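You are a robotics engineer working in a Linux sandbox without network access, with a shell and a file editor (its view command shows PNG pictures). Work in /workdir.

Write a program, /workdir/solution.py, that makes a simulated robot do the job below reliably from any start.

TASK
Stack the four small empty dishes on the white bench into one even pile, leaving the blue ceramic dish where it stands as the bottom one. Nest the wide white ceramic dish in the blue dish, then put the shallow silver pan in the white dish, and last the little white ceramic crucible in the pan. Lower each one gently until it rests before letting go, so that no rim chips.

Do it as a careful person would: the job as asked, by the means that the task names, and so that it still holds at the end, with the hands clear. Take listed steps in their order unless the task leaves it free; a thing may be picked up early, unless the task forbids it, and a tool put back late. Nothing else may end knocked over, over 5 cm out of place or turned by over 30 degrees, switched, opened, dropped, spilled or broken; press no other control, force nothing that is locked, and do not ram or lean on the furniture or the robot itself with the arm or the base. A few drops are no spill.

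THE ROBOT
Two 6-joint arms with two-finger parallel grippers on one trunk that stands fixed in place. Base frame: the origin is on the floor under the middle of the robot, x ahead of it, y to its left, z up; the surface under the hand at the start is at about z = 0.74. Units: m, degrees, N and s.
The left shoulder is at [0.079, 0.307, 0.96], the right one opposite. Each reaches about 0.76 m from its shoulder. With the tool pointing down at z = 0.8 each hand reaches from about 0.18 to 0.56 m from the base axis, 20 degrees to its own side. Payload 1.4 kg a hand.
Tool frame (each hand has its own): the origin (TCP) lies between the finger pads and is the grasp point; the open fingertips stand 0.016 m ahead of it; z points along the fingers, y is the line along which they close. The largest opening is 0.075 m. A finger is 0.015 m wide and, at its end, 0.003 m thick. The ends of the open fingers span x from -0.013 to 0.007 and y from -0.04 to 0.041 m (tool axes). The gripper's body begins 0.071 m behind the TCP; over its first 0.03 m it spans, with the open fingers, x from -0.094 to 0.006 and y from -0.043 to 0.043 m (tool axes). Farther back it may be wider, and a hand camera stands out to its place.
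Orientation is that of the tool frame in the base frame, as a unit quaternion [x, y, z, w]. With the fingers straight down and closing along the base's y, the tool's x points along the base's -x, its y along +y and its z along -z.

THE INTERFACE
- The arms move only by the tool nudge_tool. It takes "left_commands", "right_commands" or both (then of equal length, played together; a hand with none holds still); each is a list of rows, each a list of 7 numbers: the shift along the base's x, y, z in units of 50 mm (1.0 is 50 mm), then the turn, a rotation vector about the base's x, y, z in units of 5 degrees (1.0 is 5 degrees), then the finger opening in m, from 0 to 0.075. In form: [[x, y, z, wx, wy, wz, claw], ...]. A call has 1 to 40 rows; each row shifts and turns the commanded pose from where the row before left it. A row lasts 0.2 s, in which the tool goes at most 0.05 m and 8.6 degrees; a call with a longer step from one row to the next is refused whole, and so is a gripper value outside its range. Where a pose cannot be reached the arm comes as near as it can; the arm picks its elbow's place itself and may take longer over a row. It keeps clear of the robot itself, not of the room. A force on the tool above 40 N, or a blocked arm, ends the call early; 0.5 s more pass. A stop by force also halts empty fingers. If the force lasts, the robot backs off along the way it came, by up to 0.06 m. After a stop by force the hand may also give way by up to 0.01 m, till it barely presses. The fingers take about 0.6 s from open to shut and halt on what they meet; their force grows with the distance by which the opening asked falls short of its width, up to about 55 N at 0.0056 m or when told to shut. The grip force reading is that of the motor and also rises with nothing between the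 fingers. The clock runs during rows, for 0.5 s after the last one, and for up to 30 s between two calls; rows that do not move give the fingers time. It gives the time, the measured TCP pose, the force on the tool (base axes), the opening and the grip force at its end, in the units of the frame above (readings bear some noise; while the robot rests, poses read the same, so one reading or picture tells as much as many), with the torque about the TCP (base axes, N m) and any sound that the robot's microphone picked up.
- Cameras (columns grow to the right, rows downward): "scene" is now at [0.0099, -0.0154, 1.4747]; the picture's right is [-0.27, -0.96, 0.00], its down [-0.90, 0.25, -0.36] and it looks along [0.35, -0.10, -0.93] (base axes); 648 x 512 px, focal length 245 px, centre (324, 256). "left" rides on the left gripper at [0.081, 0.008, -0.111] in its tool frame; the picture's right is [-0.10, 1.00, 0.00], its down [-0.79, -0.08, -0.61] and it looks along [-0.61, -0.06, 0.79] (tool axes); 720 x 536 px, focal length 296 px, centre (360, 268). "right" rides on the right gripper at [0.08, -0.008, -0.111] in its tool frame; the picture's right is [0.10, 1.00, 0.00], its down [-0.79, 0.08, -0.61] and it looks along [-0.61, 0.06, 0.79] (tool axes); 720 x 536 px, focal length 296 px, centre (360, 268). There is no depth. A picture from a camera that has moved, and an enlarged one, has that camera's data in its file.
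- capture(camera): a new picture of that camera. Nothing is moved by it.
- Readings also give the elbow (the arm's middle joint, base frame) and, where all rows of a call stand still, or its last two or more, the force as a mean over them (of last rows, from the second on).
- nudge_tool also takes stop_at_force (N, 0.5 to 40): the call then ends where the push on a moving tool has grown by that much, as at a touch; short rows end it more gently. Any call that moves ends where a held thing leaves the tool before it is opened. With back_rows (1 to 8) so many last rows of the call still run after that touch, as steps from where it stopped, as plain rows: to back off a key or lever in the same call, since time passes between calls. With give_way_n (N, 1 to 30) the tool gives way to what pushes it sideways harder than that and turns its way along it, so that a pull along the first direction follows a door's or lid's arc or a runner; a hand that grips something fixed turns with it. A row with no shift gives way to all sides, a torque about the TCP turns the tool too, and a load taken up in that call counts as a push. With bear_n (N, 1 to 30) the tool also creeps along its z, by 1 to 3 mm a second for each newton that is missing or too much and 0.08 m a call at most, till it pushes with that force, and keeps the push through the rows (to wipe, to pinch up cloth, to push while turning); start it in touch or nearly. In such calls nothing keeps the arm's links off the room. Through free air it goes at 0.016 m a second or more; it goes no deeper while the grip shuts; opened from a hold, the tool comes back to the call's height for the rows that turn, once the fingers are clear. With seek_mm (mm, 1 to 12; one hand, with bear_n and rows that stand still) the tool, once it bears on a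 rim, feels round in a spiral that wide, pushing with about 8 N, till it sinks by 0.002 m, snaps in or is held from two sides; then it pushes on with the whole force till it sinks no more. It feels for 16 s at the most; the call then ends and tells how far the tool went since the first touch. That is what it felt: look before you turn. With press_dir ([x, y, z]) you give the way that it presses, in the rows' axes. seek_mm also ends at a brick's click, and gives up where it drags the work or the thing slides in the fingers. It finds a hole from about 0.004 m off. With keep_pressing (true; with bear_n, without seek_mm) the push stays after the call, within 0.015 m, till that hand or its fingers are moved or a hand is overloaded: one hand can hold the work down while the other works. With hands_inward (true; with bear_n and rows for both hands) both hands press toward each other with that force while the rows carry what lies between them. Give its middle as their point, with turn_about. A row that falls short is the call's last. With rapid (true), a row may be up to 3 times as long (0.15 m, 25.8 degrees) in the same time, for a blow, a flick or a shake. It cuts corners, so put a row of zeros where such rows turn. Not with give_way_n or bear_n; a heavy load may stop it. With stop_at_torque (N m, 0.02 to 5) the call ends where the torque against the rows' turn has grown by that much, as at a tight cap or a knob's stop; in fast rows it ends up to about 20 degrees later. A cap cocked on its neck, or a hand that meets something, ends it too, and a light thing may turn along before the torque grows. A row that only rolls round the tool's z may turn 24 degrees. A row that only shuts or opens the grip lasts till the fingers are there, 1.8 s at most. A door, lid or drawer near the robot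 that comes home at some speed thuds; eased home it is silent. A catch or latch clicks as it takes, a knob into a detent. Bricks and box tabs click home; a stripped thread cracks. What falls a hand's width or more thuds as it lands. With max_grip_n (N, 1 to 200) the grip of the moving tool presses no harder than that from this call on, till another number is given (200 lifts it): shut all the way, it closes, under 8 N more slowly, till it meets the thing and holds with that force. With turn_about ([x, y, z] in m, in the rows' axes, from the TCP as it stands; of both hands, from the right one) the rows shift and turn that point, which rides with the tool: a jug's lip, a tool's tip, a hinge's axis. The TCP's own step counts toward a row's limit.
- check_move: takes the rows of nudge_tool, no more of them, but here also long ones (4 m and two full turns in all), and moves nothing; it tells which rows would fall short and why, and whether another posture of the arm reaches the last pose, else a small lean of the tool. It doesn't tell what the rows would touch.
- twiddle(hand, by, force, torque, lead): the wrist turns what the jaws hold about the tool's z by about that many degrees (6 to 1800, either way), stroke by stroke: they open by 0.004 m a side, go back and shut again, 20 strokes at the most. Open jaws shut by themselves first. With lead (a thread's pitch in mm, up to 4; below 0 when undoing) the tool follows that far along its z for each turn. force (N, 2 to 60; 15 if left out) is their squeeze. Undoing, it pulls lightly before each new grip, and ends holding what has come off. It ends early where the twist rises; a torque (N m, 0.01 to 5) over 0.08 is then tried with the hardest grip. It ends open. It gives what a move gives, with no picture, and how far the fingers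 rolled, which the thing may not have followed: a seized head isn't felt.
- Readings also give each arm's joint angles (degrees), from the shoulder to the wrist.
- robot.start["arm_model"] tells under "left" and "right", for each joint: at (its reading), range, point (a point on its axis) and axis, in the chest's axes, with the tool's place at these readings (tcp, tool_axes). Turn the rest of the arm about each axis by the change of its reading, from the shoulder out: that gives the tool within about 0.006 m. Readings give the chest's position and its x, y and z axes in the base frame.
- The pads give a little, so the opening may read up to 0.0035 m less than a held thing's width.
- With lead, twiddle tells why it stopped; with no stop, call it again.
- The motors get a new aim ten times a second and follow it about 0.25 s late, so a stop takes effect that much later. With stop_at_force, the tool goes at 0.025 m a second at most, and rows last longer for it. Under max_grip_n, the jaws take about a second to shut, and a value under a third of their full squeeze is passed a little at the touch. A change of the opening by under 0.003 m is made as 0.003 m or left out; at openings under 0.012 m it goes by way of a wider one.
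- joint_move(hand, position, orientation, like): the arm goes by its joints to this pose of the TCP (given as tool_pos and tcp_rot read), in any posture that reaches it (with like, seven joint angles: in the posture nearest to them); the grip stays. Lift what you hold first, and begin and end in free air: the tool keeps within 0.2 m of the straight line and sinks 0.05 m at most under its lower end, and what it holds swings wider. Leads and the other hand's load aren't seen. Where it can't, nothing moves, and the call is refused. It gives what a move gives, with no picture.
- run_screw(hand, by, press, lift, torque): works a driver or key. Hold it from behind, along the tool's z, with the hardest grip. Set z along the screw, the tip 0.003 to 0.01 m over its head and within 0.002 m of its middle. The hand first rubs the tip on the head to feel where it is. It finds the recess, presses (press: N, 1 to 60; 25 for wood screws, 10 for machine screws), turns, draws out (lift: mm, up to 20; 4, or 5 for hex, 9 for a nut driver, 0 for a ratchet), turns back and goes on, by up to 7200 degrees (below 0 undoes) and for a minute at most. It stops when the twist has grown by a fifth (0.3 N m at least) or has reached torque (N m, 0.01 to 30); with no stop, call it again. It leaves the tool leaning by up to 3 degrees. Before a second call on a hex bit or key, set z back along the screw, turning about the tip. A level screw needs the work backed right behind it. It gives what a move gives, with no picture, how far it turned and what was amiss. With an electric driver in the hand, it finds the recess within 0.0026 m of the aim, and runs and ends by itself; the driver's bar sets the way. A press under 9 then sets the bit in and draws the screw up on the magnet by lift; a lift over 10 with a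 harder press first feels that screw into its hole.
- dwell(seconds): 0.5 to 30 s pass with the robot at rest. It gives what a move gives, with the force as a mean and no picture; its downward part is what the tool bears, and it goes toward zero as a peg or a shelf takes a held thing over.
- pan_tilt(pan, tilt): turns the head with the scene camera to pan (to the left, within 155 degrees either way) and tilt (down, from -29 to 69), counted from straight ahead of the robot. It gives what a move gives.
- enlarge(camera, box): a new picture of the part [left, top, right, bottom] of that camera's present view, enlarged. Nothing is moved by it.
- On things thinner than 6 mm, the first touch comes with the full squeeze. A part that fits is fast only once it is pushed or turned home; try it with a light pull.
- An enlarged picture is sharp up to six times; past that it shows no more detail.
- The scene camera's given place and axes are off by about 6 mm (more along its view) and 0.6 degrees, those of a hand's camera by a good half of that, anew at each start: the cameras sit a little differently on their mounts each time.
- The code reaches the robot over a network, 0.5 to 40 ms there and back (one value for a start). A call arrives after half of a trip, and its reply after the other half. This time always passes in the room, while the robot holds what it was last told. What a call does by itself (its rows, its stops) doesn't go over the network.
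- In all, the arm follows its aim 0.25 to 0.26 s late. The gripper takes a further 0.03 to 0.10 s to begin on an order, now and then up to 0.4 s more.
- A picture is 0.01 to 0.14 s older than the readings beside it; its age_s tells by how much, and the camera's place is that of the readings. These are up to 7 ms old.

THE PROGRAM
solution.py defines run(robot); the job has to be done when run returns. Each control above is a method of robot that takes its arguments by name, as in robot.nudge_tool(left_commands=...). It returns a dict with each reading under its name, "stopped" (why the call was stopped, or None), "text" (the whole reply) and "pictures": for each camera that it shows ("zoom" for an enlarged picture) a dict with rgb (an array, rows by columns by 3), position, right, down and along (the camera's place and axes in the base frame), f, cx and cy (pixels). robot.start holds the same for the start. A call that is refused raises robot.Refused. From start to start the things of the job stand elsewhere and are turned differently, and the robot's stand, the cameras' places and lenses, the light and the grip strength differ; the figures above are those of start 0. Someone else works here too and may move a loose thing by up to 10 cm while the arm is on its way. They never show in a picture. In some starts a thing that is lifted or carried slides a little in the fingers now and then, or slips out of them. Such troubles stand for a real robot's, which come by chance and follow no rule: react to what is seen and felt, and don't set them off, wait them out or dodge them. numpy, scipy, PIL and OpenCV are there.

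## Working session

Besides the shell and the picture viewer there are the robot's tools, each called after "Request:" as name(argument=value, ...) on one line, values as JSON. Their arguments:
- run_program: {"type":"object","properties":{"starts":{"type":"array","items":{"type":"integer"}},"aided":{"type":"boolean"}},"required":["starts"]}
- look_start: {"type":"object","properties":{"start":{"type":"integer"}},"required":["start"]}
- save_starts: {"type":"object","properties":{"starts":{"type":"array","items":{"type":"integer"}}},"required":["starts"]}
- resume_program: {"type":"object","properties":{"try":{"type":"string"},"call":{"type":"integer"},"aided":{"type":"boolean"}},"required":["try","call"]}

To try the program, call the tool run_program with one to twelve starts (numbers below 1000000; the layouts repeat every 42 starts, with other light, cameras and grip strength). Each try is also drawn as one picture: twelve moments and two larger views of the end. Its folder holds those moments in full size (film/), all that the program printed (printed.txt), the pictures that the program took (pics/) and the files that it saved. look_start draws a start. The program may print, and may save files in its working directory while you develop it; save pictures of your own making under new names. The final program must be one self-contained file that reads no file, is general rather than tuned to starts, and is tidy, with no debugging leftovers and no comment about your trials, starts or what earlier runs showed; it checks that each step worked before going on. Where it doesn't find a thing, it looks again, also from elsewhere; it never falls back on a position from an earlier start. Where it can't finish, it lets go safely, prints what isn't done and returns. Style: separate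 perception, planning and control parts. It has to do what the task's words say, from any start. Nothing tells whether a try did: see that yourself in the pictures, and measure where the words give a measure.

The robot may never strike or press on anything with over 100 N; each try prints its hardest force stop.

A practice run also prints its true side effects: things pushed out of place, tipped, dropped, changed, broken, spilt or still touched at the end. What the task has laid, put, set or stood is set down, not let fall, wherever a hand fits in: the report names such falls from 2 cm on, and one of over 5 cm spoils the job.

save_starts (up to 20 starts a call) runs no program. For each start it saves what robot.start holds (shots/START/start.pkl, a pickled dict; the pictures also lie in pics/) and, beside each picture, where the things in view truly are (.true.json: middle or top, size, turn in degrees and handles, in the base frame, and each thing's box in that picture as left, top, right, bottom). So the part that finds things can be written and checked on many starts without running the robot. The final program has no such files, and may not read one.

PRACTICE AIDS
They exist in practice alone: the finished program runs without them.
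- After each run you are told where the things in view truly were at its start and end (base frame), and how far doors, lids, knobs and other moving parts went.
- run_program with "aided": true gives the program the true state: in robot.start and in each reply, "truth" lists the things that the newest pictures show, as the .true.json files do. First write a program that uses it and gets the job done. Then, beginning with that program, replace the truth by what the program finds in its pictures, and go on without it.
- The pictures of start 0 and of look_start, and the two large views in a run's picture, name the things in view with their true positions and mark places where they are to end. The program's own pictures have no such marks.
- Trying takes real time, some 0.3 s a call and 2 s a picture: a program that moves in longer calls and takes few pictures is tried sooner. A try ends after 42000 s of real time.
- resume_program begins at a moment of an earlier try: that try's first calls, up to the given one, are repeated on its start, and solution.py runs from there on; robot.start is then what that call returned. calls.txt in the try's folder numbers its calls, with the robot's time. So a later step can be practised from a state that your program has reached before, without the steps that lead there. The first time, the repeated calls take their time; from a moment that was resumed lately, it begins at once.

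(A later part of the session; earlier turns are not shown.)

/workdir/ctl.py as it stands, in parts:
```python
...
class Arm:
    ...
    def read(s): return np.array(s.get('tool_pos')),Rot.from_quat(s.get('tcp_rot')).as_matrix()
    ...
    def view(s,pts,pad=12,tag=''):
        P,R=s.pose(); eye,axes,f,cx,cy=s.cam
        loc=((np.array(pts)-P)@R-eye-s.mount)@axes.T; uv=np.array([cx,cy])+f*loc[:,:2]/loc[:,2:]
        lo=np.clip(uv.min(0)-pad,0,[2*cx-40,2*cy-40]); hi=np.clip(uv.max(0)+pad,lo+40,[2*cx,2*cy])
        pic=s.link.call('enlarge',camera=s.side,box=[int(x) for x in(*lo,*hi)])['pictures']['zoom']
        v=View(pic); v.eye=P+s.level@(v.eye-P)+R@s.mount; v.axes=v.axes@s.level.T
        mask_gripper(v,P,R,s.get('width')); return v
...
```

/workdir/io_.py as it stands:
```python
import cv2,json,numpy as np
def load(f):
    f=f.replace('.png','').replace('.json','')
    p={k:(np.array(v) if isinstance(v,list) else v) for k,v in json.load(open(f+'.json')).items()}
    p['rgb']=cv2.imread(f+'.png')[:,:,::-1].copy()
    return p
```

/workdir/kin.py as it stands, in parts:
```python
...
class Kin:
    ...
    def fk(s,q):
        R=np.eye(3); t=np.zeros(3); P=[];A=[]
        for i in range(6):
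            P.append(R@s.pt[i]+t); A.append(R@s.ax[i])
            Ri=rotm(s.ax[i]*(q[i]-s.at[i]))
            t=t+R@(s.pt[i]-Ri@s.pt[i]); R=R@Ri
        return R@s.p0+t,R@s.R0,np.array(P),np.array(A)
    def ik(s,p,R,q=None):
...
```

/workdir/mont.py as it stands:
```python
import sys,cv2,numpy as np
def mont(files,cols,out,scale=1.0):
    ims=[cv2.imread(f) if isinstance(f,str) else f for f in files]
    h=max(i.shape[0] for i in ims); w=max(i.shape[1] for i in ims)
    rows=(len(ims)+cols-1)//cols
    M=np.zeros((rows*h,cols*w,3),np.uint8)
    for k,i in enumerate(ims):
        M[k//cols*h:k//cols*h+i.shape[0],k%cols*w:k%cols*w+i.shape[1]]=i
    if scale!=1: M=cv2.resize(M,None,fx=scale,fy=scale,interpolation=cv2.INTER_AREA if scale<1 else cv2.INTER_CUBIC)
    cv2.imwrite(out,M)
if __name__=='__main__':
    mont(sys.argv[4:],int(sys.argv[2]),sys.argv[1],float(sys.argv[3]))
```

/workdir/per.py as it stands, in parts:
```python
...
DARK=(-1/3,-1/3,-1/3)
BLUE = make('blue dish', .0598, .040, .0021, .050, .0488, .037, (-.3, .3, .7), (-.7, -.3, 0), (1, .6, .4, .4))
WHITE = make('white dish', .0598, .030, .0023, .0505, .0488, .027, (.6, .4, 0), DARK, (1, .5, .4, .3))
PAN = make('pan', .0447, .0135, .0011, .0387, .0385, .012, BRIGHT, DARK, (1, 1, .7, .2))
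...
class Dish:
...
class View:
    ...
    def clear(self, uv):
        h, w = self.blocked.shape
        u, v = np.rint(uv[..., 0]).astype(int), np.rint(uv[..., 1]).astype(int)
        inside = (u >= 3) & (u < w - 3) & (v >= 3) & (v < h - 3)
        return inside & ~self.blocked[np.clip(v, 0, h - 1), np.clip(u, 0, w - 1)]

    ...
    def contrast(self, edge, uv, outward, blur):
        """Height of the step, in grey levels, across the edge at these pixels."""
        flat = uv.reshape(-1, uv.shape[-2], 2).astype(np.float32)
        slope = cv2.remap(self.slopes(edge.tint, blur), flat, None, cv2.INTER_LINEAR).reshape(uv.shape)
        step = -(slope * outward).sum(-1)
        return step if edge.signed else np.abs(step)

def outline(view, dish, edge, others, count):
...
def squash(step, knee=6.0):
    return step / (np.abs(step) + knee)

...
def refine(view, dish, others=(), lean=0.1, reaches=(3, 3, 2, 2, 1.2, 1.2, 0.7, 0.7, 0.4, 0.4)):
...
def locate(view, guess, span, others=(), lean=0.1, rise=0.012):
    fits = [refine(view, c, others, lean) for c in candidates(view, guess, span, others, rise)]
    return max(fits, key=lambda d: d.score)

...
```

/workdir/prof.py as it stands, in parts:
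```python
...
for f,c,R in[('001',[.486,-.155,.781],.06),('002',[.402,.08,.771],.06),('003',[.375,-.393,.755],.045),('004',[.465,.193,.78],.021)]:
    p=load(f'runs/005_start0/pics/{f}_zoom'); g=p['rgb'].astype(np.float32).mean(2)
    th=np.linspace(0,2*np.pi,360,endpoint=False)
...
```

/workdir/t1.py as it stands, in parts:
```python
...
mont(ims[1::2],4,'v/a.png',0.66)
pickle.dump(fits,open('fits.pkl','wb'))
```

Request:
run_program(starts=[21], aided=true)

```text
start 21: the program ran to its end; ended at 63 s after 82 calls; force stops 0; side effects: none; picture: runs/008_start21/film.png
truly, at the start (base frame, m): etching dish middle [0.494, 0.019, 0.755], turned 123.0 degrees; rinsing dish middle [0.469, -0.165, 0.76], turned -33.0 degrees; weighing pan middle [0.472, -0.324, 0.748], turned 133.0 degrees; crucible middle [0.473, 0.18, 0.76], turned -20.0 degrees; lower grip lever middle [0.592, -0.281, 0.872], turned to 0.0 degrees (shut 0.0, open 55.0); sanding disc middle [0.635, 0.395, 0.965], turned to 0.0 degrees (shut 0.0, open 360.0); upper left grip jaw middle [0.638, -0.364, 0.995], slid to 0.0 (shut 0.0, open 0.003); upper right grip jaw middle [0.638, -0.395, 0.995], slid to 0.0 (shut 0.0, open 0.003); upper grip lever middle [0.592, -0.478, 0.922], turned to 0.0 degrees (shut 0.0, open 55.0); crosshead middle [0.642, -0.385, 1.219], slid to -0.0 (shut 0.0, open 0.28); belt tension lever middle [0.692, 0.205, 0.944], turned to -0.0 degrees (shut 0.0, open 40.0)
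truly, at the end (base frame, m): etching dish middle [0.472, -0.164, 0.779], turned 95.0 degrees; rinsing dish middle [0.472, -0.164, 0.76], turned -34.0 degrees; weighing pan middle [0.472, -0.324, 0.748], turned 133.0 degrees; crucible middle [0.473, 0.18, 0.76], turned -20.0 degrees; upper grip lever middle [0.592, -0.478, 0.922], turned to 0.0 degrees (shut 0.0, open 55.0); sanding disc middle [0.635, 0.395, 0.965], turned to 0.0 degrees (shut 0.0, open 360.0); upper right grip jaw middle [0.638, -0.395, 0.995], slid to 0.0 (shut 0.0, open 0.003); lower grip lever middle [0.592, -0.281, 0.872], turned to 0.0 degrees (shut 0.0, open 55.0); upper left grip jaw middle [0.638, -0.364, 0.995], slid to 0.0 (shut 0.0, open 0.003)
truly, parts that move: lower grip lever turns from 0 (shut) to 55 (open) degrees: 0 at the start, 0 to 0 on the way, 0 at the end; sanding disc turns from 0 (shut) to 360 (open) degrees: 0 at the start, 0 to 0 on the way, 0 at the end; upper left grip jaw slides from 0 (shut) to 3 (open) mm: 0 at the start, 0 to 0 on the way, 0 at the end; upper right grip jaw slides from 0 (shut) to 3 (open) mm: 0 at the start, 0 to 0 on the way, 0 at the end; upper grip lever turns from 0 (shut) to 55 (open) degrees: 0 at the start, 0 to 0 on the way, 0 at the end; crosshead slides from 0 (shut) to 280 (open) mm: -0 at the start, -0 to -0 on the way, -0 at the end; belt tension lever turns from 0 (shut) to 40 (open) degrees: -0 at the start, -0 to -0 on the way, -0 at the end; lower right grip jaw slides from 0 (shut) to 3 (open) mm: 0 at the start, 0 to 0 on the way, 0 at the end
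 0, [0.788, 0.82]), ([0.469, -0.165, 0.76], 0, [0.74, 0.781])]
hgt 0.03 [ 0.8 -1.5  1. ]
51 held h0.03 0.65 tool [-7.3 55.4 20.7] axis [-1.3 14.8] world [ 468.  -159.9  808.9] [-0.   0.1] w 0.003 58.9 F [-0.6, 0.5, 0.8]
TRUTH [([0.469, -0.165, 0.797], 0, [0.781, 0.812]), ([0.469, -0.165, 0.76], 0, [0.74, 0.781])]
hgt 0.022 [-1.3  0.4 -1.7]
54 held h0.022 0.63 tool [-7.6 55.2 20.4] axis [-1.3 14.9] world [ 465.5 -157.6  798.2] [0.3 0.2] w 0.003 58.6 F [-1.7, -0.4, 0.0]
TRUTH [([0.467, -0.165, 0.786], 0, [0.77, 0.802]), ([0.469, -0.165, 0.76], 0, [0.74, 0.781])]
hgt 0.018 [ 0.7 -0.4 -0.2]
57 held h0.018 0.63 tool [-7.5 55.3 20.6] axis [-1.2 14.9] world [ 467.7 -158.5  795.8] [-0.   0.2] w 0.003 58.9 F [-0.3, 0.1, -0.1]
TRUTH [([0.469, -0.164, 0.784], 0, [0.768, 0.799]), ([0.469, -0.165, 0.76], 0, [0.74, 0.781])]
hgt 0.015 [ 0.2  0.1 -0.3]
60 held h0.015 0.63 tool [-8.1 55.4 20.6] axis [-1.3 14.9] world [ 467.4 -158.5  792.7] [0.  0.2] w 0.003 59.2 F [0.6, -0.6, 0.6]
TRUTH [([0.469, -0.164, 0.78], 0, [0.765, 0.796]), ([0.469, -0.165, 0.76], 0, [0.74, 0.781])]
hgt 0.012 [ 0.5 -1.1  1.9]
63 held h0.012 0.64 tool [-7.3 55.4 20.7] axis [-1.2 14.9] world [ 467.6 -158.9  791.8] [0.  0.2] w 0.003 59.1 F [1.8, -0.1, 2.6]
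TRUTH [([0.469, -0.165, 0.779], 0, [0.764, 0.795]), ([0.469, -0.165, 0.76], 0, [0.74, 0.781])]
hgt 0.009 [-0.3  0.9  4.7]
66 held h0.009 0.63 tool [-7.9 55.9 21.4] axis [-1.  14.9] world [ 467.6 -157.3  791.1] [-0.1  0.2] w 0.003 58.9 F [2.0, -1.0, 6.6]
TRUTH [([0.469, -0.165, 0.779], 0, [0.764, 0.795]), ([0.469, -0.165, 0.76], 0, [0.74, 0.781])]
hgt 0.006 [ 0.4 -1.   7. ]
69 held h0.006 0.62 tool [-7.5 55.5 20.5] axis [-1.3 15. ] world [ 467.6 -159.1  791.2] [ 0. -0.] w 0.003 59.5 F [-3.1, -0.2, 7.5]
TRUTH [([0.469, -0.164, 0.779], 0, [0.764, 0.795]), ([0.469, -0.165, 0.76], 0, [0.74, 0.781])]
hgt 0.003 [-0.2  0.8 10.1]
72 held h0.003 0.63 tool [-7.6 55.5 20.8] axis [-1.2 14.9] world [ 467.1 -157.2  790.9] [-0. -0.] w 0.003 58.9 F [-1.9, -1.8, 9.6]
TRUTH [([0.469, -0.164, 0.779], 0, [0.764, 0.795]), ([0.469, -0.165, 0.76], 0, [0.74, 0.781])]
75 held open 0.65 tool [-9.  52.8 22.2] axis [-1.4 16.7] world [ 469.8 -157.5  790.6] [ 0.8 -0.2] w 0.008 0.8 F [-2.2, -1.0, 6.9]
TRUTH [([0.472, -0.164, 0.779], 1, [0.762, 0.796]), ([0.472, -0.164, 0.76], 0, [0.74, 0.781])]
TRUTH [([0.472, -0.164, 0.779], 1, [0.762, 0.796]), ([0.472, -0.164, 0.76], 0, [0.74, 0.781])]
TRUTH [([0.472, -0.164, 0.779], 1, [0.762, 0.796]), ([0.472, -0.164, 0.76], 0, [0.74, 0.781])]
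```

```bash
cd /workdir; head -44 runs/008_start21/printed.txt | cut -c1-170; cd runs/008_start21; ls f*.png | tr '\n' ' '; python3 ../../mont.py ../../v/a.png 3 0.8 f*_mask.png f*_w3.png f*_b1.png f*_b2.png f*_h0.012.png $(ls pics/*zoom.png | tail -1)
```

```text
cal 0.075 0.0749 [ 7.7  2.6 13.5] 0.34 sep 540.64
cal fail 0.05
cal 0.02 0.0201 [ 8.8  2.3 11.4] 0.11 sep 160.7
cal 0.012 0.0122 [ 9.2  2.3 10.7] 0.06 sep 105.33
cal 0.02 0.0201 [ 8.7  2.3 11.5] 0.14 sep 160.62
cal fail 0.05
cal fail 0.075
22 look w1 0.64 [489.4  25.5 769.2] [-0.7  0.   0. ] level [-0.7  0.   0. ]
   settle [-1.4 -0.7 -0.9] [ 0.2 -0.2 -0.4]
24 look w2 0.61 [488.8  27.3 769.2] [ 0.1  0.  -0. ] level [-0.6  0.1  0. ]
   settle [-1.4 -1.2 -1.5] [-0.5  0.4  0.2]
   settle [1.6 0.9 0.5] [-0.1 -0.2  0.3]
   settle [0.8 0.5 0.2] [-0.1 -0.2  0.3]
28 look w3 0.60 [489.5  27.2 770.1] [-0.   0.1  0. ] level [-0.6  0.2  0. ]
miss in tool [0.5 0.1 0.8]
TRUTH [([0.494, 0.019, 0.755], 0, [0.74, 0.771]), ([0.469, -0.165, 0.76], 0, [0.74, 0.781])]
H [ 0.2 55.7 23.4] [-0.1 18. ]
31 held closed 0.60 tool [-7.5 55.3 20.3] axis [-1.3 14.9] world [492.1  19.  773. ] [-2.3 -2.3] w 0.003 59.8 F [4.4, 2.0, 1.2]
TRUTH [([0.497, 0.011, 0.758], 3, [0.739, 0.778]), ([0.469, -0.165, 0.76], 0, [0.74, 0.781])]
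34 held lift 0.58 tool [-7.3 55.4 20.3] axis [-1.3 14.9] world [482.3  13.3 779.7] [-0.2 -0.7] w 0.003 59.1 F [0.6, -0.3, -4.3]
TRUTH [([0.486, 0.005, 0.764], 1, [0.748, 0.781]), ([0.469, -0.165, 0.76], 0, [0.74, 0.781])]
37 held lift2 0.60 tool [-7.4 55.1 20.1] axis [-1.3 15. ] world [490.1  21.7 843.1] [-1.8 -2.4] w 0.003 58.9 F [2.2, -0.9, -6.5]
TRUTH [([0.494, 0.014, 0.827], 3, [0.808, 0.846]), ([0.469, -0.165, 0.76], 0, [0.74, 0.781])]
40 held carry 0.60 tool [-7.8 55.6 20.9] axis [-1.2 14.9] world [ 396.3 -177.7  842.2] [1.7 0.8] w 0.003 58.4 F [3.3, 2.2, -2.5]
41 look b1 0.68 [ 467.3 -155.5  777.3] [ 0.4 -0.3  0. ] level [-0.2 -0.1  0. ]
   settle [-5.5 -1.7 -6.1] [-0.6  2.2 -0. ]
   settle [ 0.1 -0.4  1.6] [ 0.1 -0.2 -0.1]
   settle [1.1 0.6 2.1] [ 0.2 -0.6  0.1]
   settle [-2.2 -0.1 -1.7] [-0.1  0.2  0.2]
   settle [-1.2 -0.1 -0.6] [-0.1  0.3  0.2]
47 held above 0.62 tool [-8.2 55.5 20.7] axis [-1.2 14.9] world [ 466.  -155.7  816.5] [0.3 0. ] w 0.003 59.0 F [-2.2, 0.1, -1.0]
48 look b2 0.63 [ 467.3 -158.7  777.9] [-0.1  0.   0. ] level [-0.3 -0.1  0. ]
TRUTH [([0.467, -0.161, 0.804], 0, [0.788, 0.82]), ([0.469, -0.165, 0.76], 0, [0.74, 0.781])]
hgt 0.03 [ 0.8 -1.5  1. ]
51 held h0.03 0.65 tool [-7.3 55.4 20.7] axis [-1.3 14.8] world [ 468.  -159.9  808.9] [-0.   0.1] w 0.003 58.9 F [-0.6, 0.5, 0.8]
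TRUTH [([0.469, -0.165, 0.797], 0, [0.781, 0.812]), ([0.469, -0.165, 0.76], 0, [0.74, 0.781])]
hgt 0.022 [-1.3  0.4 -1.7]
54 held h0.022 0.63 tool [-7.6 55.2 20.4] axis [-1.3 14.9] world [ 465.5 -157.6  798.2] [0.3 0.2] w 0.003 58.6 F [-1.7, -0.4, 0.0]
TRUTH [([0.467, -0.165, 0.786], 0, [0.77, 0.802]), ([0.469, -0.165, 0.76], 0, [0.74, 0.781])]
hgt 0.018 [ 0.7 -0.4 -0.2]
57 held h0.018 0.63 tool [-7.5 55.3 20.6] axis [-1.2 14.9] world [ 467.7 -158.5  795.8] [-0.   0.2] w 0.003 58.9 F [-0.3, 0.1, -0.1]
TRUTH [([0.469, -0.164, 0.784], 0, [0.768, 0.799]), ([0.469, -0.165, 0.76], 0, [0.74, 0.781])]
hgt 0.015 [ 0.2  0.1 -0.3]
60 held h0.015 0.63 tool [-8.1 55.4 20.6] axis [-1.3 14.9] world [ 467.4 -158.5  792.7] [0.  0.2] w 0.003 59.2 F [0.6, -0.6, 0.6]
f019_mask.png f022_w1.png f024_w2.png f028_w3.png f031_closed.png f034_lift.png f037_lift2.png f040_carry.png f041_b1.png f047_above.png f048_b2.png f051_h0.03.png f054_h0.022.png f057_h0.018.png f060_h0.015.png f063_h0.012.png f066_h0.009.png f069_h0.006.png f072_h0.003.png f075_open.png film.png 
```

View /workdir/v/a.png

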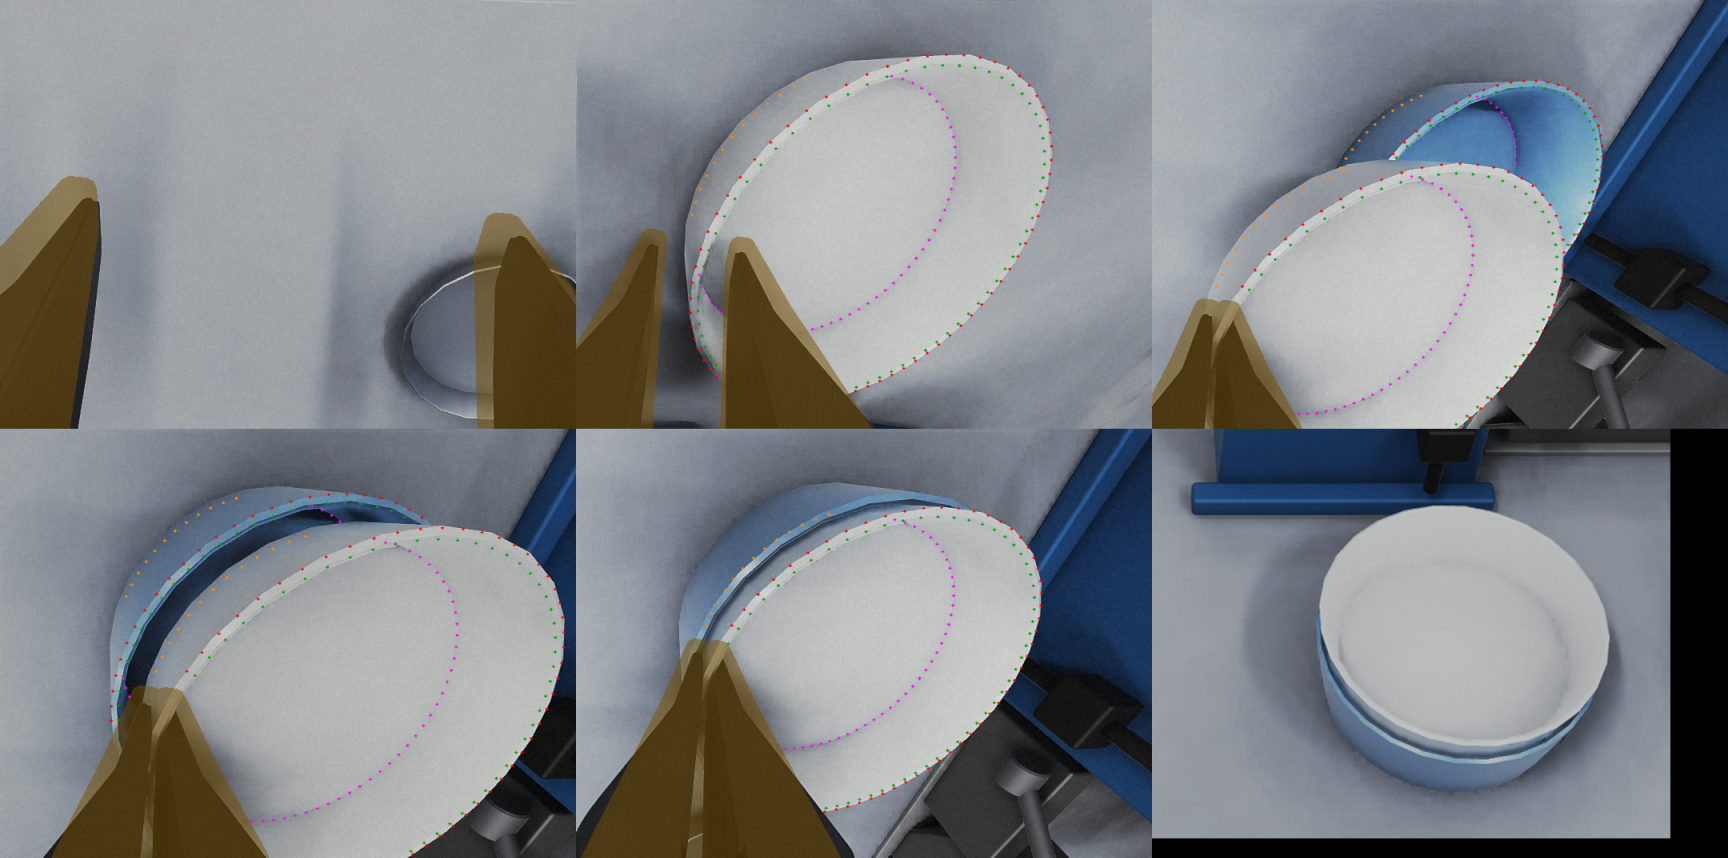

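```bash
cd /workdir; cat > t5.py <<'E'
import pickle
from kin import *
np.set_printoptions(precision=2,suppress=True,linewidth=200)
for r,s,h in[('006_start21',21,'right'),('007_start1',1,'right'),('007_start1',1,'left'),('007_start2',2,'right'),('007_start2',2,'left'),('007_start5',5,'left')]:
    d=pickle.load(open(f'shots/{s}/start.pkl','rb')); K=Kin(d['arm_model'][h],np.array(d['chest position']))
    X=[];Y=[]
    for e in pickle.load(open(f'runs/{r}/log.pkl','rb')):
        if e['name']!='nudge_tool': continue
        qm=np.radians(e['read'][h+'_joint angles'])[K.k]; qc,ok=K.ik(*e['cmd'][h],qm)
        if not ok or np.abs(qc-qm).max()>.05: continue
        p,R,P,A=K.fk(qm); tau=np.cross(A,p-P)@e['read'][h+'_ft_force']+A@e['read'][h+'_ft_torque']
        X.append(qm-qc); Y.append(tau)
    X=np.array(X);Y=np.array(Y)
    f=np.array([np.polyfit(X[:,j],Y[:,j],1) for j in range(6)])
    print(r,h,len(X),'kp',f[:,0],'off',f[:,1],'corr',np.array([np.corrcoef(X[:,j],Y[:,j])[0,1] for j in range(6)]),'range',np.degrees(X.min(0)),np.degrees(X.max(0)))
E
python3 t5.py
cat > t2.py <<'E'
import pickle
from per import *
fits=pickle.load(open('fits.pkl','rb'))
from io_ import load
from dataclasses import replace
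import glob
F={'blue dish':[],'white dish':[]}
for f,c in[('001',[.486,-.155,.78]),('005',[.486,-.155,.78]),('002',[.402,.08,.77]),('006',[.402,.08,.77])]:
    S=BLUE if c[2]>.775 else WHITE
    v=View(load(f'runs/005_start0/pics/{f}_zoom')); g=v.rgb.mean(2); v.blocked=ndimage.binary_dilation(g<70,iterations=5)
    d=locate(v,Dish(replace(S,edges=S.edges[:3]),np.array(c)),.03); F[S.name].append((v,replace(d,shape=S))); print(d.score,d.centre,d.axis)
for p,b,d in fits:
    if d.shape.name in F:
        S=BLUE if d.shape.name=='blue dish' else WHITE
        v=View(p); g=v.rgb.mean(2); v.blocked=ndimage.binary_dilation(ndimage.binary_opening(g<0.4*np.percentile(g,75),iterations=4),iterations=5)
        F[S.name].append((v,replace(refine(v,replace(d,shape=replace(S,edges=S.edges[:3])),reaches=(.7,.5,.4,.4,.3)),shape=S)))
for S in(BLUE,WHITE):
    e=S.edges[3]; res=[]
    for r in np.arange(.048,.056,.0002):
        for dd in np.arange(-.003,.0021,.0005):
            e2=replace(e,radius=r,depth=e.depth+dd); t=[]
            for v,d in F[S.name]:
                _,uv,n,seen=outline(v,d,e2,(),60); seen&=v.clear(uv); t+=list(squash(v.contrast(e2,uv[None],n,1.0))[0][seen])
            res.append((round(float(np.mean(t)),3),round(r*1e3,1),round(e2.depth*1e3,1)))
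    print(S.name,[tuple(map(float,r)) for r in sorted(res)[::-1][:8]])
E
python3 t2.py
```

```text
006_start21 right 48 kp [ 11.81  -0.03 149.86 -68.9  -10.43  13.87] off [ 0.   -0.03 -0.29  0.13 -0.1   0.05] corr [ 0.2  -0.    0.8  -0.45 -0.32  0.47] range [-0.58 -1.07 -0.47 -0.64 -0.65 -0.73] [0.38 0.42 0.92 0.56 0.31 0.47]
007_start1 right 26 kp [ 16.29   6.35 125.45 -38.44 -11.69  17.55] off [-0.04  0.17  0.63  0.36 -0.07  0.09] corr [ 0.24  0.1   0.83 -0.28 -0.33  0.62] range [-0.42 -0.63 -0.77 -0.62 -0.32 -0.51] [0.39 1.25 0.91 0.77 0.4  0.3 ]
007_start1 left 26 kp [ 17.1  -11.15  87.36 -21.28  -3.86   7.52] off [ 0.01  0.08 -0.08  0.05 -0.11  0.03] corr [ 0.43 -0.19  0.68 -0.19 -0.1   0.37] range [-0.69 -0.77 -0.59 -0.87 -0.42 -0.56] [0.49 0.5  1.03 0.8  0.5  0.79]
007_start2 right 26 kp [ 3.43 13.82 74.15 34.29 -9.14  4.29] off [-0.08  0.16  0.22  0.33 -0.12  0.04] corr [ 0.18  0.19  0.49  0.2  -0.24  0.29] range [-0.96 -1.44 -1.03 -0.73 -0.73 -0.6 ] [0.79 0.73 1.53 0.34 0.27 0.99]
007_start2 left 26 kp [ 29.95 -15.09  55.6   15.17 -13.94   8.64] off [-0.12  0.09  0.02  0.25 -0.1   0.02] corr [ 0.38 -0.15  0.36  0.15 -0.31  0.42] range [-0.52 -0.83 -1.02 -1.39 -0.5  -0.51] [0.39 1.04 0.99 0.75 0.43 0.49]
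007_start5 left 26 kp [ 32.98  19.06 123.32  -3.05 -10.38  20.55] off [-0.19  0.05  0.41  0.17 -0.07 -0.05] corr [ 0.56  0.24  0.68 -0.02 -0.22  0.74] range [-0.26 -0.88 -0.76 -0.33 -0.4  -0.3 ] [0.49 0.61 0.66 0.48 0.55 0.51]
0.688072147647898 [ 0.48168196 -0.15922507  0.78059718] [0.00628191 0.00342759 0.99997439]
0.6276903792765876 [ 0.47953869 -0.15798023  0.76889407] [0.03972456 0.01232546 0.99913465]
0.5309600714775214 [0.39823875 0.07594622 0.76983782] [0.00170344 0.00682123 0.99997528]
0.4969079681866072 [0.39385996 0.07665172 0.76026109] [0.0421877  0.01252264 0.99903122]
blue dish [(0.604, 50.2, 38.5), (0.603, 50.4, 38.0), (0.603, 50.0, 39.0), (0.602, 50.6, 38.0), (0.602, 50.4, 38.5), (0.602, 49.8, 39.5), (0.601, 50.8, 37.5), (0.601, 50.6, 37.5)]
white dish [(0.77, 52.8, 27.0), (0.767, 52.6, 27.5), (0.766, 53.0, 27.0), (0.764, 52.0, 29.0), (0.762, 52.4, 28.0), (0.761, 52.8, 27.5), (0.76, 51.8, 29.5), (0.758, 52.2, 28.5)]
```

```bash
cd /workdir; mkdir -p src; cat > src/a_head.py <<'E'
"""Stack the four dishes: white dish in the blue one, then the pan, then the crucible.

Perception fits models of the dishes to the edges in a picture. The head camera
finds them; the hand cameras measure them against the fingertips, because the
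read pose of a hand is off by more than a rim grip allows. Planning picks the
hand and the side to grip from. Control moves the soft arms and checks each step.
Lengths are in metres and angles in radians.
"""
from dataclasses import dataclass, replace

import cv2
import numpy as np
from scipy import ndimage
from scipy.spatial.transform import Rotation

BENCH = 0.74
UP = np.array([0.0, 0.0, 1.0])


class Trouble(Exception):
    """A step did not work; the job looks again and goes on from what it sees."""


# ------------------------------------------------------------------ geometry

def unit(vector):
    return np.asarray(vector, float) / np.linalg.norm(vector)


def heading(azimuth):
    return np.array([np.cos(azimuth), np.sin(azimuth), 0.0])


def turn_by(vector):
    """The rotation matrix of a rotation vector."""
    angle = np.linalg.norm(vector)
    if angle < 1e-12:
        return np.eye(3)
    x, y, z = vector / angle
    cross = np.array([[0, -z, y], [z, 0, -x], [-y, x, 0]])
    return np.eye(3) + np.sin(angle) * cross + (1 - np.cos(angle)) * cross @ cross


def turn_vector(matrix):
    return Rotation.from_matrix(matrix).as_rotvec()


def angle_between(a, b):
    return np.arctan2(np.linalg.norm(np.cross(a, b)), a @ b)


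def turn_onto(a, b):
    """The shortest rotation that takes direction a to direction b."""
    axis = np.cross(a, b)
    return turn_by(axis / max(np.linalg.norm(axis), 1e-12) * angle_between(a, b))


def across(axis):
    """Two unit vectors at right angles to the axis and to each other."""
    first = unit(np.cross([0.0, 1.0, 0.0] if abs(axis[1]) < 0.9 else [1.0, 0.0, 0.0], axis))
    return first, np.cross(axis, first)


def spokes(axis, count):
    first, second = across(axis)
    angles = np.arange(count) * 2 * np.pi / count
    return np.cos(angles)[:, None] * first + np.sin(angles)[:, None] * second


def apart(a, b):
    """The level distance between two points."""
    return np.linalg.norm((a - b)[..., :2], axis=-1)


# ------------------------------------------------------ the dishes and the hand

GREY = (1 / 3, 1 / 3, 1 / 3)
DARK = (-1 / 3, -1 / 3, -1 / 3)
WARM = (0.6, 0.4, 0.0)


@dataclass(frozen=True)
class Edge:
    """A circle on a dish that shows as an edge. At the rim, its inner side is brighter in the tint."""
    part: str
    radius: float
    depth: float
    weight: float
    tint: tuple = GREY


@dataclass(frozen=True)
class Shape:
    name: str
    radius: float
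    height: float
    wall: float
    foot: float
    edges: tuple
    seat: float = 0.0        # height of its rim over the rim of the dish that it nests in
    flare: float = 0.0       # lean of the wall where it is pinched; 0 if it is gripped whole
    grip_depth: float = 0.0  # how far below the rim the fingertips go
    open_to: float = 0.0     # finger opening on the way in
    load: float = 0.0        # weight in newtons


BLUE = Shape('blue dish', 0.0598, 0.040, 0.0021, 0.0500, (
    Edge('rim', 0.0598, 0, 1.0, (-0.3, 0.3, 0.7)), Edge('rim', 0.0577, 0, 0.6, (-0.7, -0.3, 0.0)),
    Edge('floor', 0.0488, 0.037, 0.4), Edge('foot', 0.0503, 0.0385, 0.4)))
WHITE = Shape('white dish', 0.0598, 0.030, 0.0023, 0.0520, (
    Edge('rim', 0.0598, 0, 1.0, WARM), Edge('rim', 0.0575, 0, 0.5, DARK),
    Edge('floor', 0.0488, 0.027, 0.4), Edge('foot', 0.0526, 0.0275, 0.3)),
    seat=0.014, flare=np.radians(15), grip_depth=0.010, open_to=0.022, load=2.0)
PAN = Shape('pan', 0.0447, 0.0135, 0.0011, 0.0387, (
    Edge('rim', 0.0447, 0, 1.0), Edge('rim', 0.0436, 0, 1.0, DARK),
    Edge('floor', 0.0385, 0.012, 0.7), Edge('foot', 0.0387, 0.0125, 0.2)),
    seat=-0.013, flare=np.radians(22), grip_depth=0.0075, open_to=0.016, load=0.1)
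CRUCIBLE = Shape('crucible', 0.0209, 0.040, 0.0027, 0.0127, (
    Edge('rim', 0.0209, 0, 1.0, WARM), Edge('rim', 0.0182, 0, 1.0, DARK), Edge('foot', 0.0127, 0.040, 0.4)),
    seat=0.028, grip_depth=0.021, open_to=0.064, load=0.3)
PILE = (BLUE, WHITE, PAN, CRUCIBLE)

TIP = np.array([0.0068, 0.0, 0.015])  # the corner of a fingertip that the hand camera sees, tool axes
TIP_GAP = 0.003                       # by so much these corners stand wider than the opening
FINGER = ((0.017, 0.0, 0.008, 0.003), (-0.012, -0.022, 0.008, 0.009),
          (-0.067, -0.06, 0.010, 0.023))  # cross-sections: z, from x, to x, thickness


def gripper_parts(opening):
    """The corners of the convex parts of the fingers and the palm, in tool axes."""
    parts = [[(x, side * (opening / 2 + y), z) for z, x0, x1, thick in FINGER[k:k + 2]
              for x in (x0, x1) for y in (0, thick)] for k in (0, 1) for side in (-1, 1)]
    parts.append([(x, y, z) for x in (-0.094, 0.008) for y in (-0.05, 0.05) for z in (-0.067, -0.09)])
    return np.array(parts)


@dataclass(frozen=True, eq=False)
class Dish:
    """A dish somewhere: the middle of its rim, its upward axis and how well a picture bears it out."""
    shape: Shape
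    centre: np.ndarray
    axis: np.ndarray
    score: float = 0.0

    def moved(self, shift):
        return replace(self, centre=self.centre + shift)

    def seen_from(self, place, turn):
        return replace(self, centre=(self.centre - place) @ turn, axis=self.axis @ turn)

    def carried_by(self, place, turn):
        return replace(self, centre=place + turn @ self.centre, axis=turn @ self.axis)

    def seat_for(self, shape):
        return Dish(shape, self.centre + shape.seat * self.axis, self.axis)

    def tilt(self):
        return angle_between(self.axis, UP)

    def bounds(self, margin):
        ring = spokes(self.axis, 12)
        return np.r_[self.centre + ring * (self.shape.radius + margin),
                     self.centre - self.axis * self.shape.height + ring * (self.shape.foot + margin)]

    def distance(self, points):
        """How far the points are from the cylinder that holds the dish."""
        out = apart(points, self.centre) - self.shape.radius
        over = points[..., 2] - self.centre[2]
        return np.where((out > 0) & (over > 0), np.hypot(out, over), np.maximum(out, over))

    def hides(self, eye, points, margin=0.001):
        """Which of the points the dish hides from the eye."""
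        shape, rays = self.shape, points - eye
        depths = np.linspace(0, shape.height, 8)[:, None]
        sink = -(rays @ self.axis)
        reach = (depths - (self.centre - eye) @ self.axis) / np.where(np.abs(sink) < 1e-9, 1e-9, sink)
        off = np.linalg.norm(eye + reach[..., None] * rays - (self.centre - depths * self.axis)[:, None], axis=-1)
        before = (reach > 0) & (reach < 0.995)
        within = before & (off < shape.radius + (shape.foot - shape.radius) * depths / shape.height + margin)
        through_mouth = (off[0] < shape.radius - shape.wall - margin) & (within == before).all(0) & ~before[-1]
        return within.any(0) & ~(before[0] & through_mouth)


def standing(shape, point):
    return Dish(shape, np.array([point[0], point[1], BENCH + shape.height]), UP)


E
cat > src/b_perc.py <<'E'
# ---------------------------------------------------------------- perception

class View:
    """A picture with its camera."""

    def __init__(self, picture):
        self.rgb = picture['rgb'].astype(np.float32)
        self.eye = np.array(picture['position'], float)
        left, _, right = np.linalg.svd(np.array([picture[key] for key in ('right', 'down', 'along')], float))
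        self.axes = left @ right
        self.focal = picture['f']
        self.middle = np.array([picture['cx'], picture['cy']]) - 0.5
        self.blocked = np.zeros(self.rgb.shape[:2], bool)
        self._slopes = {}

    def to_pixels(self, local):
        return self.middle + self.focal * local[..., :2] / np.maximum(local[..., 2:], 1e-3)

    def project(self, points):
        return self.to_pixels((points - self.eye) @ self.axes.T)

    def rays(self, pixels):
        flat = (pixels - self.middle) / self.focal
        return np.concatenate([flat, np.ones_like(flat[..., :1])], -1) @ self.axes

    def at_height(self, point, height):
        """The point at this height that lies on the same line of sight."""
        return self.eye + (point - self.eye) * (height - self.eye[2]) / (point[2] - self.eye[2])

    def scale(self, point):
        """Pixels per metre at the point."""
        return self.focal / max((point - self.eye) @ self.axes[2], 0.02)

    def box_around(self, points, pad):
        size = np.array(self.blocked.shape[::-1])
        pixels = self.project(np.asarray(points))
        low = np.clip(pixels.min(0) - pad, 0, size - 40)
        high = np.clip(pixels.max(0) + pad, low + 40, size)
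        return [int(value) for value in (*low, *high)]

    def block_gripper(self, place, turn, opening):
        mask = np.ones(self.blocked.shape, np.uint8)
        for part in gripper_parts(opening):
            corners = np.rint(self.project(place + part @ turn.T)).astype(np.int32)
            cv2.fillConvexPoly(mask, cv2.convexHull(corners), 0)
        self.blocked = cv2.distanceTransform(mask, cv2.DIST_L2, 3) <= 0.001 * self.scale(place) + 2

    def shows(self, pixels):
        height, width = self.blocked.shape
        u, v = np.rint(pixels[..., 0]).astype(int), np.rint(pixels[..., 1]).astype(int)
        inside = (u >= 3) & (u < width - 3) & (v >= 3) & (v < height - 3)
        return inside & ~self.blocked[np.clip(v, 0, height - 1), np.clip(u, 0, width - 1)]

    @staticmethod
    def sample(image, pixels):
        flat = pixels.reshape(-1, pixels.shape[-2], 2).astype(np.float32)
        values = cv2.remap(image, flat, None, cv2.INTER_LINEAR, borderMode=cv2.BORDER_REPLICATE)
        return values.reshape(*pixels.shape[:-1], -1)

    def colours(self, points):
        return self.sample(self.rgb, self.project(points))

    def contrast(self, edge, pixels, outward, blur=1.0):
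        """The height of the step across the edge at these pixels, in grey levels."""
        key = (edge.tint, round(blur, 1))
        if key not in self._slopes:
            smooth = cv2.GaussianBlur(self.rgb @ np.float32(edge.tint), (0, 0), key[1])
            self._slopes[key] = np.dstack([cv2.Sobel(smooth, -1, 1, 0), cv2.Sobel(smooth, -1, 0, 1)]) * key[1] * 0.31
        step = -(self.sample(self._slopes[key], pixels) * outward).sum(-1) * self.shows(pixels)
        return step if edge.part == 'rim' else np.abs(step)


def squash(step, knee=6.0):
    return step / (np.abs(step) + knee)


def outline(view, dish, edge, others, count=120):
    """Points round an edge, their pixels, the outward normals in the picture, and which are in plain sight."""
    shape, radial = dish.shape, spokes(dish.axis, count)
    points = dish.centre - edge.depth * dish.axis + edge.radius * radial
    pixels = view.project(points)
    along = view.project(points + 1e-4 * np.cross(dish.axis, radial)) - pixels
    normals = along[:, ::-1] * [1, -1] / np.maximum(np.linalg.norm(along, axis=1, keepdims=True), 1e-12)
    normals *= np.sign(((view.project(points + 1e-4 * radial) - pixels) * normals).sum(1))[:, None]
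    seen = np.ones(count, bool)
    if edge.part == 'floor':
        seen = ~dish.hides(view.eye, points - 0.002 * radial + 0.001 * dish.axis)
    elif edge.part == 'foot':
        facing = radial - dish.axis * (shape.radius - shape.foot) / shape.height
        sight = view.eye - points
        seen = (facing * sight).sum(1) > 0.1 * np.linalg.norm(sight, axis=1)
    for other in others:
        seen &= ~other.hides(view.eye, points)
    return points, pixels, normals, seen


def agreement(view, dish, others=()):
    """From 0 to 1: how much of the dish's visible outline lies on edges of the picture."""
    total, weight = 0.0, 15.0
    for edge in dish.shape.edges:
        _, pixels, normals, seen = outline(view, dish, edge, others)
        seen &= view.shows(pixels)
        near = pixels + np.array([-1.0, 0.0, 1.0])[:, None, None] * normals
        step = ndimage.uniform_filter1d(view.contrast(edge, near, normals), 3, axis=1, mode='wrap').max(0)
        total += edge.weight * squash(np.maximum(step, 0))[seen].sum()
        weight += edge.weight * seen.sum()
    return total / weight


def nearest_edges(view, edge, pixels, normals, spread):
    """For each outline pixel: how far along its normal the best edge lies, and how good that edge is."""
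    shifts = np.linspace(-2.5, 2.5, 25) * spread
    step = view.contrast(edge, pixels + shifts[:, None, None] * normals, normals, 1.0 if spread < 3 else 1.5)
    step = np.maximum(ndimage.uniform_filter1d(step, 3, axis=1, mode='wrap'), 0)
    low, mid, high = step[:-2], step[1:-1], step[2:]
    merit = ((mid > low) & (mid >= high)) * squash(mid, 10.0) * np.exp(-0.25 * (shifts[1:-1, None] / spread) ** 2)
    best = merit.argmax(0), np.arange(len(pixels))
    fine = 0.5 * (high - low)[best] / np.maximum((2 * mid - low - high)[best], 1e-6)
    return shifts[best[0] + 1] + np.clip(fine, -0.5, 0.5) * (shifts[1] - shifts[0]), merit[best]


def refine(view, dish, others=(), lean=0.1):
    """Draw the dish onto the nearest edges; its axis is expected to be right within about lean."""
    expected = dish.axis
    prior = np.array([0.02, 0.02, 0.02, lean, lean]) ** -2
    for reach in (0.003, 0.003, 0.002, 0.002, 0.0012, 0.0012, 0.0007, 0.0007, 0.0004, 0.0004):
        spread = max(reach * view.scale(dish.centre), 1.0)
        tips = np.array(across(dish.axis))
        rows, misses, weights = [], [], []
        for edge in dish.shape.edges:
            points, pixels, normals, seen = outline(view, dish, edge, others)
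            miss, merit = nearest_edges(view, edge, pixels, normals, spread)
            moves = [*np.eye(3), *(np.cross(tip, points - dish.centre) for tip in tips)]
            rows.append(np.stack([((view.project(points + 1e-5 * move) - pixels) * normals).sum(1) * 1e5
                                  for move in moves], 1))
            misses.append(miss)
            weights.append(edge.weight * merit * (seen & view.shows(pixels)))
        rows, miss, weight = np.vstack(rows), np.concatenate(misses), np.concatenate(weights)
        pull = prior * np.r_[0, 0, 0, tips @ np.cross(dish.axis, expected)]
        change = np.zeros(5)
        for _ in range(4):
            trust = 0.3 * weight / (spread ** 2 + ((miss - rows @ change) / 0.6) ** 2)
            change = np.linalg.solve(rows.T @ (trust[:, None] * rows) + np.diag(prior), rows.T @ (trust * miss) + pull)
        dish = replace(dish, centre=dish.centre + change[:3], axis=turn_by(change[3:] @ tips) @ dish.axis)
    return replace(dish, score=agreement(view, dish, others))


def candidates(view, guess, span, others=(), keep=6):
    """The places within span of the guess where the dish's outline best meets the picture's edges."""
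    first, second = across(guess.axis)
    grid = np.arange(-span, span + 1e-6, 0.0015)
    sight = unit(guess.centre - view.eye)
    sight /= max(abs(sight @ guess.axis), 0.5)
    depths = np.arange(-3, 4) * min(span / 3, 0.005)
    centres = guess.centre + depths[:, None, None, None] * sight + grid[:, None, None] * first + grid[:, None] * second
    local = ((centres - view.eye) @ view.axes.T).astype(np.float32)
    blur = float(np.clip(0.0009 * view.scale(guess.centre), 1.0, 3.0))
    total = np.zeros(centres.shape[:3], np.float32)
    for edge in guess.shape.edges:
        points, _, normals, seen = outline(view, guess, edge, others, 36)
        for point, normal in zip(points[seen], normals[seen]):
            pixels = view.to_pixels(local + view.axes @ (point - guess.centre))
            total += edge.weight * squash(view.contrast(edge, pixels, normal, blur))
    peaks = np.argwhere(total == ndimage.maximum_filter(total, (3, 5, 5)))
    peaks = peaks[np.argsort(-total[tuple(peaks.T)])[:keep]]
    return [replace(guess, centre=centres[tuple(peak)]) for peak in peaks]


def locate(view, guess, span, others=(), lean=0.1):
    """The best fit of a dish within span of the guess; the others may hide parts of it."""
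    starts = [guess, *candidates(view, guess, span, others)]
    return max((refine(view, start, others, lean) for start in starts), key=lambda dish: dish.score)


def find_fingertips(view, place, turn, opening):
    """The lines of sight to both fingertips in tool axes, or None unless both stand out clearly."""
    grey, zoom, tips = cv2.GaussianBlur(view.rgb.mean(2), (0, 0), 0.8), 3, []
    for side in (-1, 1):
        tip = place + turn @ (TIP + [0, side * (opening + TIP_GAP) / 2, 0])
        mm = view.scale(tip) * 1e-3 * zoom
        size = int(30 * mm / zoom)
        centre = view.project(tip) + [0, 3 * mm / zoom]
        patch = cv2.resize(cv2.getRectSubPix(grey, (size, size), tuple(centre)), None, fx=zoom, fy=zoom)
        dark, light = np.percentile(patch[-size:], 8), np.median(patch[:size])
        labels, _ = ndimage.label(patch < dark + 0.3 * (light - dark))
        rows, columns = np.nonzero(labels == np.bincount(labels[-size:].ravel(), minlength=2)[1:].argmax() + 1)
        if light < 1.5 * dark or not len(rows) or rows.min() == 0:
            return None
        top = rows.min()
        narrow, wide = (np.sum(rows == top + int(below * mm)) / mm for below in (2, 6))
        if not (2.0 < narrow < 5.5 and 4.0 < wide < 10.5):
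            return None
        spot = np.array([columns[rows < top + 1.5 * mm].mean(), top])
        tips.append(centre + (spot - (size * zoom - 1) / 2) / zoom)
    return view.rays(np.array(tips)) @ turn


def eye_from_fingertips(sightings):
    """Where the hand camera sits in tool axes, from (opening, lines of sight) pairs; None if they disagree."""
    rows, values = [[0, 0, 0, 0.1]], [0.1 * TIP_GAP]
    for opening, rays in sightings:
        for side, ray in zip((-1, 1), rays):
            for normal in across(unit(ray)):
                rows.append([*normal, -side * normal[1] / 2])
                values.append(normal @ (TIP + [0, side * opening / 2, 0]))
    solution = np.linalg.lstsq(rows, values, rcond=None)[0]
    return solution[:3] if np.abs(np.array(rows) @ solution - values).max() < 0.0005 else None


E
cat > t6.py <<'E'
exec(open('src/a_head.py').read()+open('src/b_perc.py').read())
import pickle,time
from mont import mont
np.set_printoptions(precision=2,suppress=True,linewidth=200)
def ring_peaks(view, shape, keep=4):
    step=0.0015
    xs,ys=np.arange(0.26,0.78,step),np.arange(-0.8,0.72,step)
    plane=np.stack([*np.meshgrid(xs,ys,indexing='ij'),np.full((len(xs),len(ys)),BENCH+shape.height)],-1)
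    px=view.project(plane); ok=view.shows(px); cols=np.nonzero(ok.any(0))[0]; sl=slice(cols[0],cols[-1]+1)
    plane,px,ok=plane[:,sl],px[:,sl],ok[:,sl]
    rgb=view.sample(view.rgb,px); total=np.zeros(ok.shape,np.float32)
    for edge in shape.edges[:2]:
        g=cv2.GaussianBlur(rgb@np.float32(edge.tint),(0,0),0.7); gx,gy=np.gradient(g)
        for r in spokes(UP,40):
            s=(squash(-2.5*(gx*r[0]+gy*r[1]))*ok).astype(np.float32)
            total+=edge.weight*cv2.warpAffine(s,np.float32([[1,0,-r[1]*edge.radius/step],[0,1,-r[0]*edge.radius/step]]),s.shape[::-1])
    pk=np.argwhere(total==ndimage.maximum_filter(total,9)); pk=pk[np.argsort(-total[tuple(pk.T)])[:keep]]
    return [(Dish(shape,plane[tuple(p)],UP),total[tuple(p)]/40) for p in pk]
SH={'etching dish':WHITE,'rinsing dish':BLUE,'weighing pan':PAN,'crucible':CRUCIBLE}
for r in ['007_start1','007_start2','007_start5']:
    L=[e for e in pickle.load(open(f'runs/{r}/log.pkl','rb')) if e['tag']=='survey']
    for n,S in SH.items():
        t=np.array(L[0]['truth'][n]['centre']); res=[]; t0=time.time()
        for e in L:
            v=View(e['pics']['zoom'])
            for d,s in ring_peaks(v,S):
                d=refine(v,d,lean=.02); c=v.at_height(d.centre,BENCH+S.height)
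                ins=np.median(v.colours(np.concatenate([d.centre+spokes(UP,24)*S.radius*k for k in(.3,.6,.85)])[None])[0],0); out=np.median(v.colours((d.centre+spokes(UP,24)*(S.radius+.025))[None])[0],0)
                res.append((d.score,s,apart(c,t),d.centre[2]-c[2],d.tilt(),ins,out))
        res.sort(key=lambda x:-x[0]); print(r,n,f'{time.time()-t0:.1f}s')
        for x in res[:3]: print(f'    score {x[0]:.2f} ring {x[1]:.2f} err {x[2]*1e3:.0f} dz {x[3]*1e3:.0f} tilt {np.degrees(x[4]):.1f}',x[5].round(),x[6].round())
E
python3 t6.py
```

```text
007_start1 etching dish 0.5s
    score 0.65 ring 0.94 err 204 dz 4 tilt 0.1 [139. 175. 189.] [167. 171. 179.]
    score 0.58 ring 0.65 err 8 dz -3 tilt 0.2 [194. 195. 196.] [168. 172. 178.]
    score 0.57 ring 0.65 err 8 dz -3 tilt 0.2 [195. 197. 197.] [172. 176. 181.]
007_start1 rinsing dish 0.5s
    score 0.64 ring 0.71 err 8 dz -7 tilt 0.3 [140. 175. 189.] [167. 171. 179.]
    score 0.50 ring 0.23 err 211 dz -13 tilt 0.2 [194. 195. 196.] [168. 172. 178.]
    score 0.31 ring 0.31 err 25 dz -9 tilt 0.1 [136. 173. 188.] [171. 175. 181.]
007_start1 weighing pan 0.5s
    score 0.60 ring 0.28 err 7 dz -4 tilt 0.2 [138. 150. 166.] [176. 179. 184.]
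    score 0.59 ring 0.16 err 7 dz -7 tilt 0.2 [135. 148. 164.] [171. 176. 181.]
    score 0.50 ring 0.12 err 449 dz -0 tilt 0.1 [ 93.  99. 115.] [110. 115. 120.]
007_start1 crucible 0.4s
    score 0.67 ring 1.22 err 7 dz -10 tilt 0.3 [163. 166. 170.] [171. 175. 181.]
    score 0.64 ring 0.93 err 7 dz -13 tilt 0.4 [167. 170. 173.] [175. 178. 182.]
    score 0.50 ring 0.43 err 167 dz -21 tilt 0.1 [37. 38. 41.] [111. 114. 119.]
007_start2 etching dish 0.5s
    score 0.64 ring 0.80 err 182 dz 7 tilt 0.4 [137. 173. 184.] [176. 176. 172.]
    score 0.57 ring 0.72 err 5 dz 0 tilt 0.1 [202. 199. 193.] [180. 179. 175.]
    score 0.57 ring 0.38 err 182 dz 9 tilt 0.4 [146. 178. 186.] [173. 177. 174.]
007_start2 rinsing dish 0.5s
    score 0.70 ring 1.02 err 5 dz -3 tilt 0.3 [137. 174. 184.] [176. 176. 172.]
    score 0.64 ring 0.56 err 5 dz -7 tilt 0.1 [145. 178. 186.] [174. 177. 173.]
    score 0.52 ring 0.37 err 187 dz -9 tilt 0.2 [202. 199. 193.] [180. 179. 175.]
007_start2 weighing pan 0.5s
    score 0.64 ring 0.29 err 6 dz 4 tilt 0.2 [135. 137. 139.] [174. 173. 169.]
    score 0.63 ring 0.37 err 6 dz 3 tilt 0.2 [138. 140. 141.] [175. 173. 169.]
    score 0.46 ring 0.16 err 192 dz -9 tilt 0.2 [147. 177. 185.] [163. 176. 173.]
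007_start2 crucible 0.4s
    score 0.65 ring 1.28 err 5 dz -6 tilt 0.2 [178. 175. 166.] [180. 180. 175.]
    score 0.64 ring 1.26 err 5 dz -1 tilt 0.2 [180. 176. 168.] [182. 180. 176.]
    score 0.52 ring 0.58 err 372 dz -16 tilt 0.1 [53. 50. 43.] [108. 103.  90.]
007_start5 etching dish 0.5s
    score 0.59 ring 0.66 err 216 dz 9 tilt 0.4 [147. 182. 199.] [189. 188. 192.]
    score 0.55 ring 0.45 err 217 dz 9 tilt 0.4 [147. 183. 199.] [184. 185. 193.]
    score 0.55 ring 0.73 err 4 dz 2 tilt 0.2 [211. 208. 209.] [193. 193. 194.]
007_start5 rinsing dish 0.5s
    score 0.66 ring 1.00 err 5 dz -2 tilt 0.3 [147. 182. 198.] [189. 189. 192.]
    score 0.64 ring 0.73 err 5 dz -5 tilt 0.3 [147. 183. 199.] [183. 185. 193.]
    score 0.48 ring 0.32 err 209 dz -8 tilt 0.2 [211. 208. 209.] [193. 192. 194.]
007_start5 weighing pan 0.5s
    score 0.57 ring 0.27 err 6 dz 6 tilt 0.4 [142. 147. 161.] [187. 187. 191.]
    score 0.41 ring 0.16 err 307 dz -14 tilt 0.1 [117. 115. 110.] [144. 141. 139.]
    score 0.37 ring 0.16 err 244 dz 13 tilt 0.1 [153. 186. 200.] [174. 180. 185.]
007_start5 crucible 0.4s
    score 0.64 ring 1.17 err 3 dz -5 tilt 0.3 [189. 187. 187.] [195. 193. 196.]
    score 0.63 ring 0.57 err 324 dz -17 tilt 0.3 [50. 49. 48.] [132. 128. 126.]
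    score 0.63 ring 1.19 err 3 dz -3 tilt 0.3 [188. 185. 186.] [192. 192. 195.]
```

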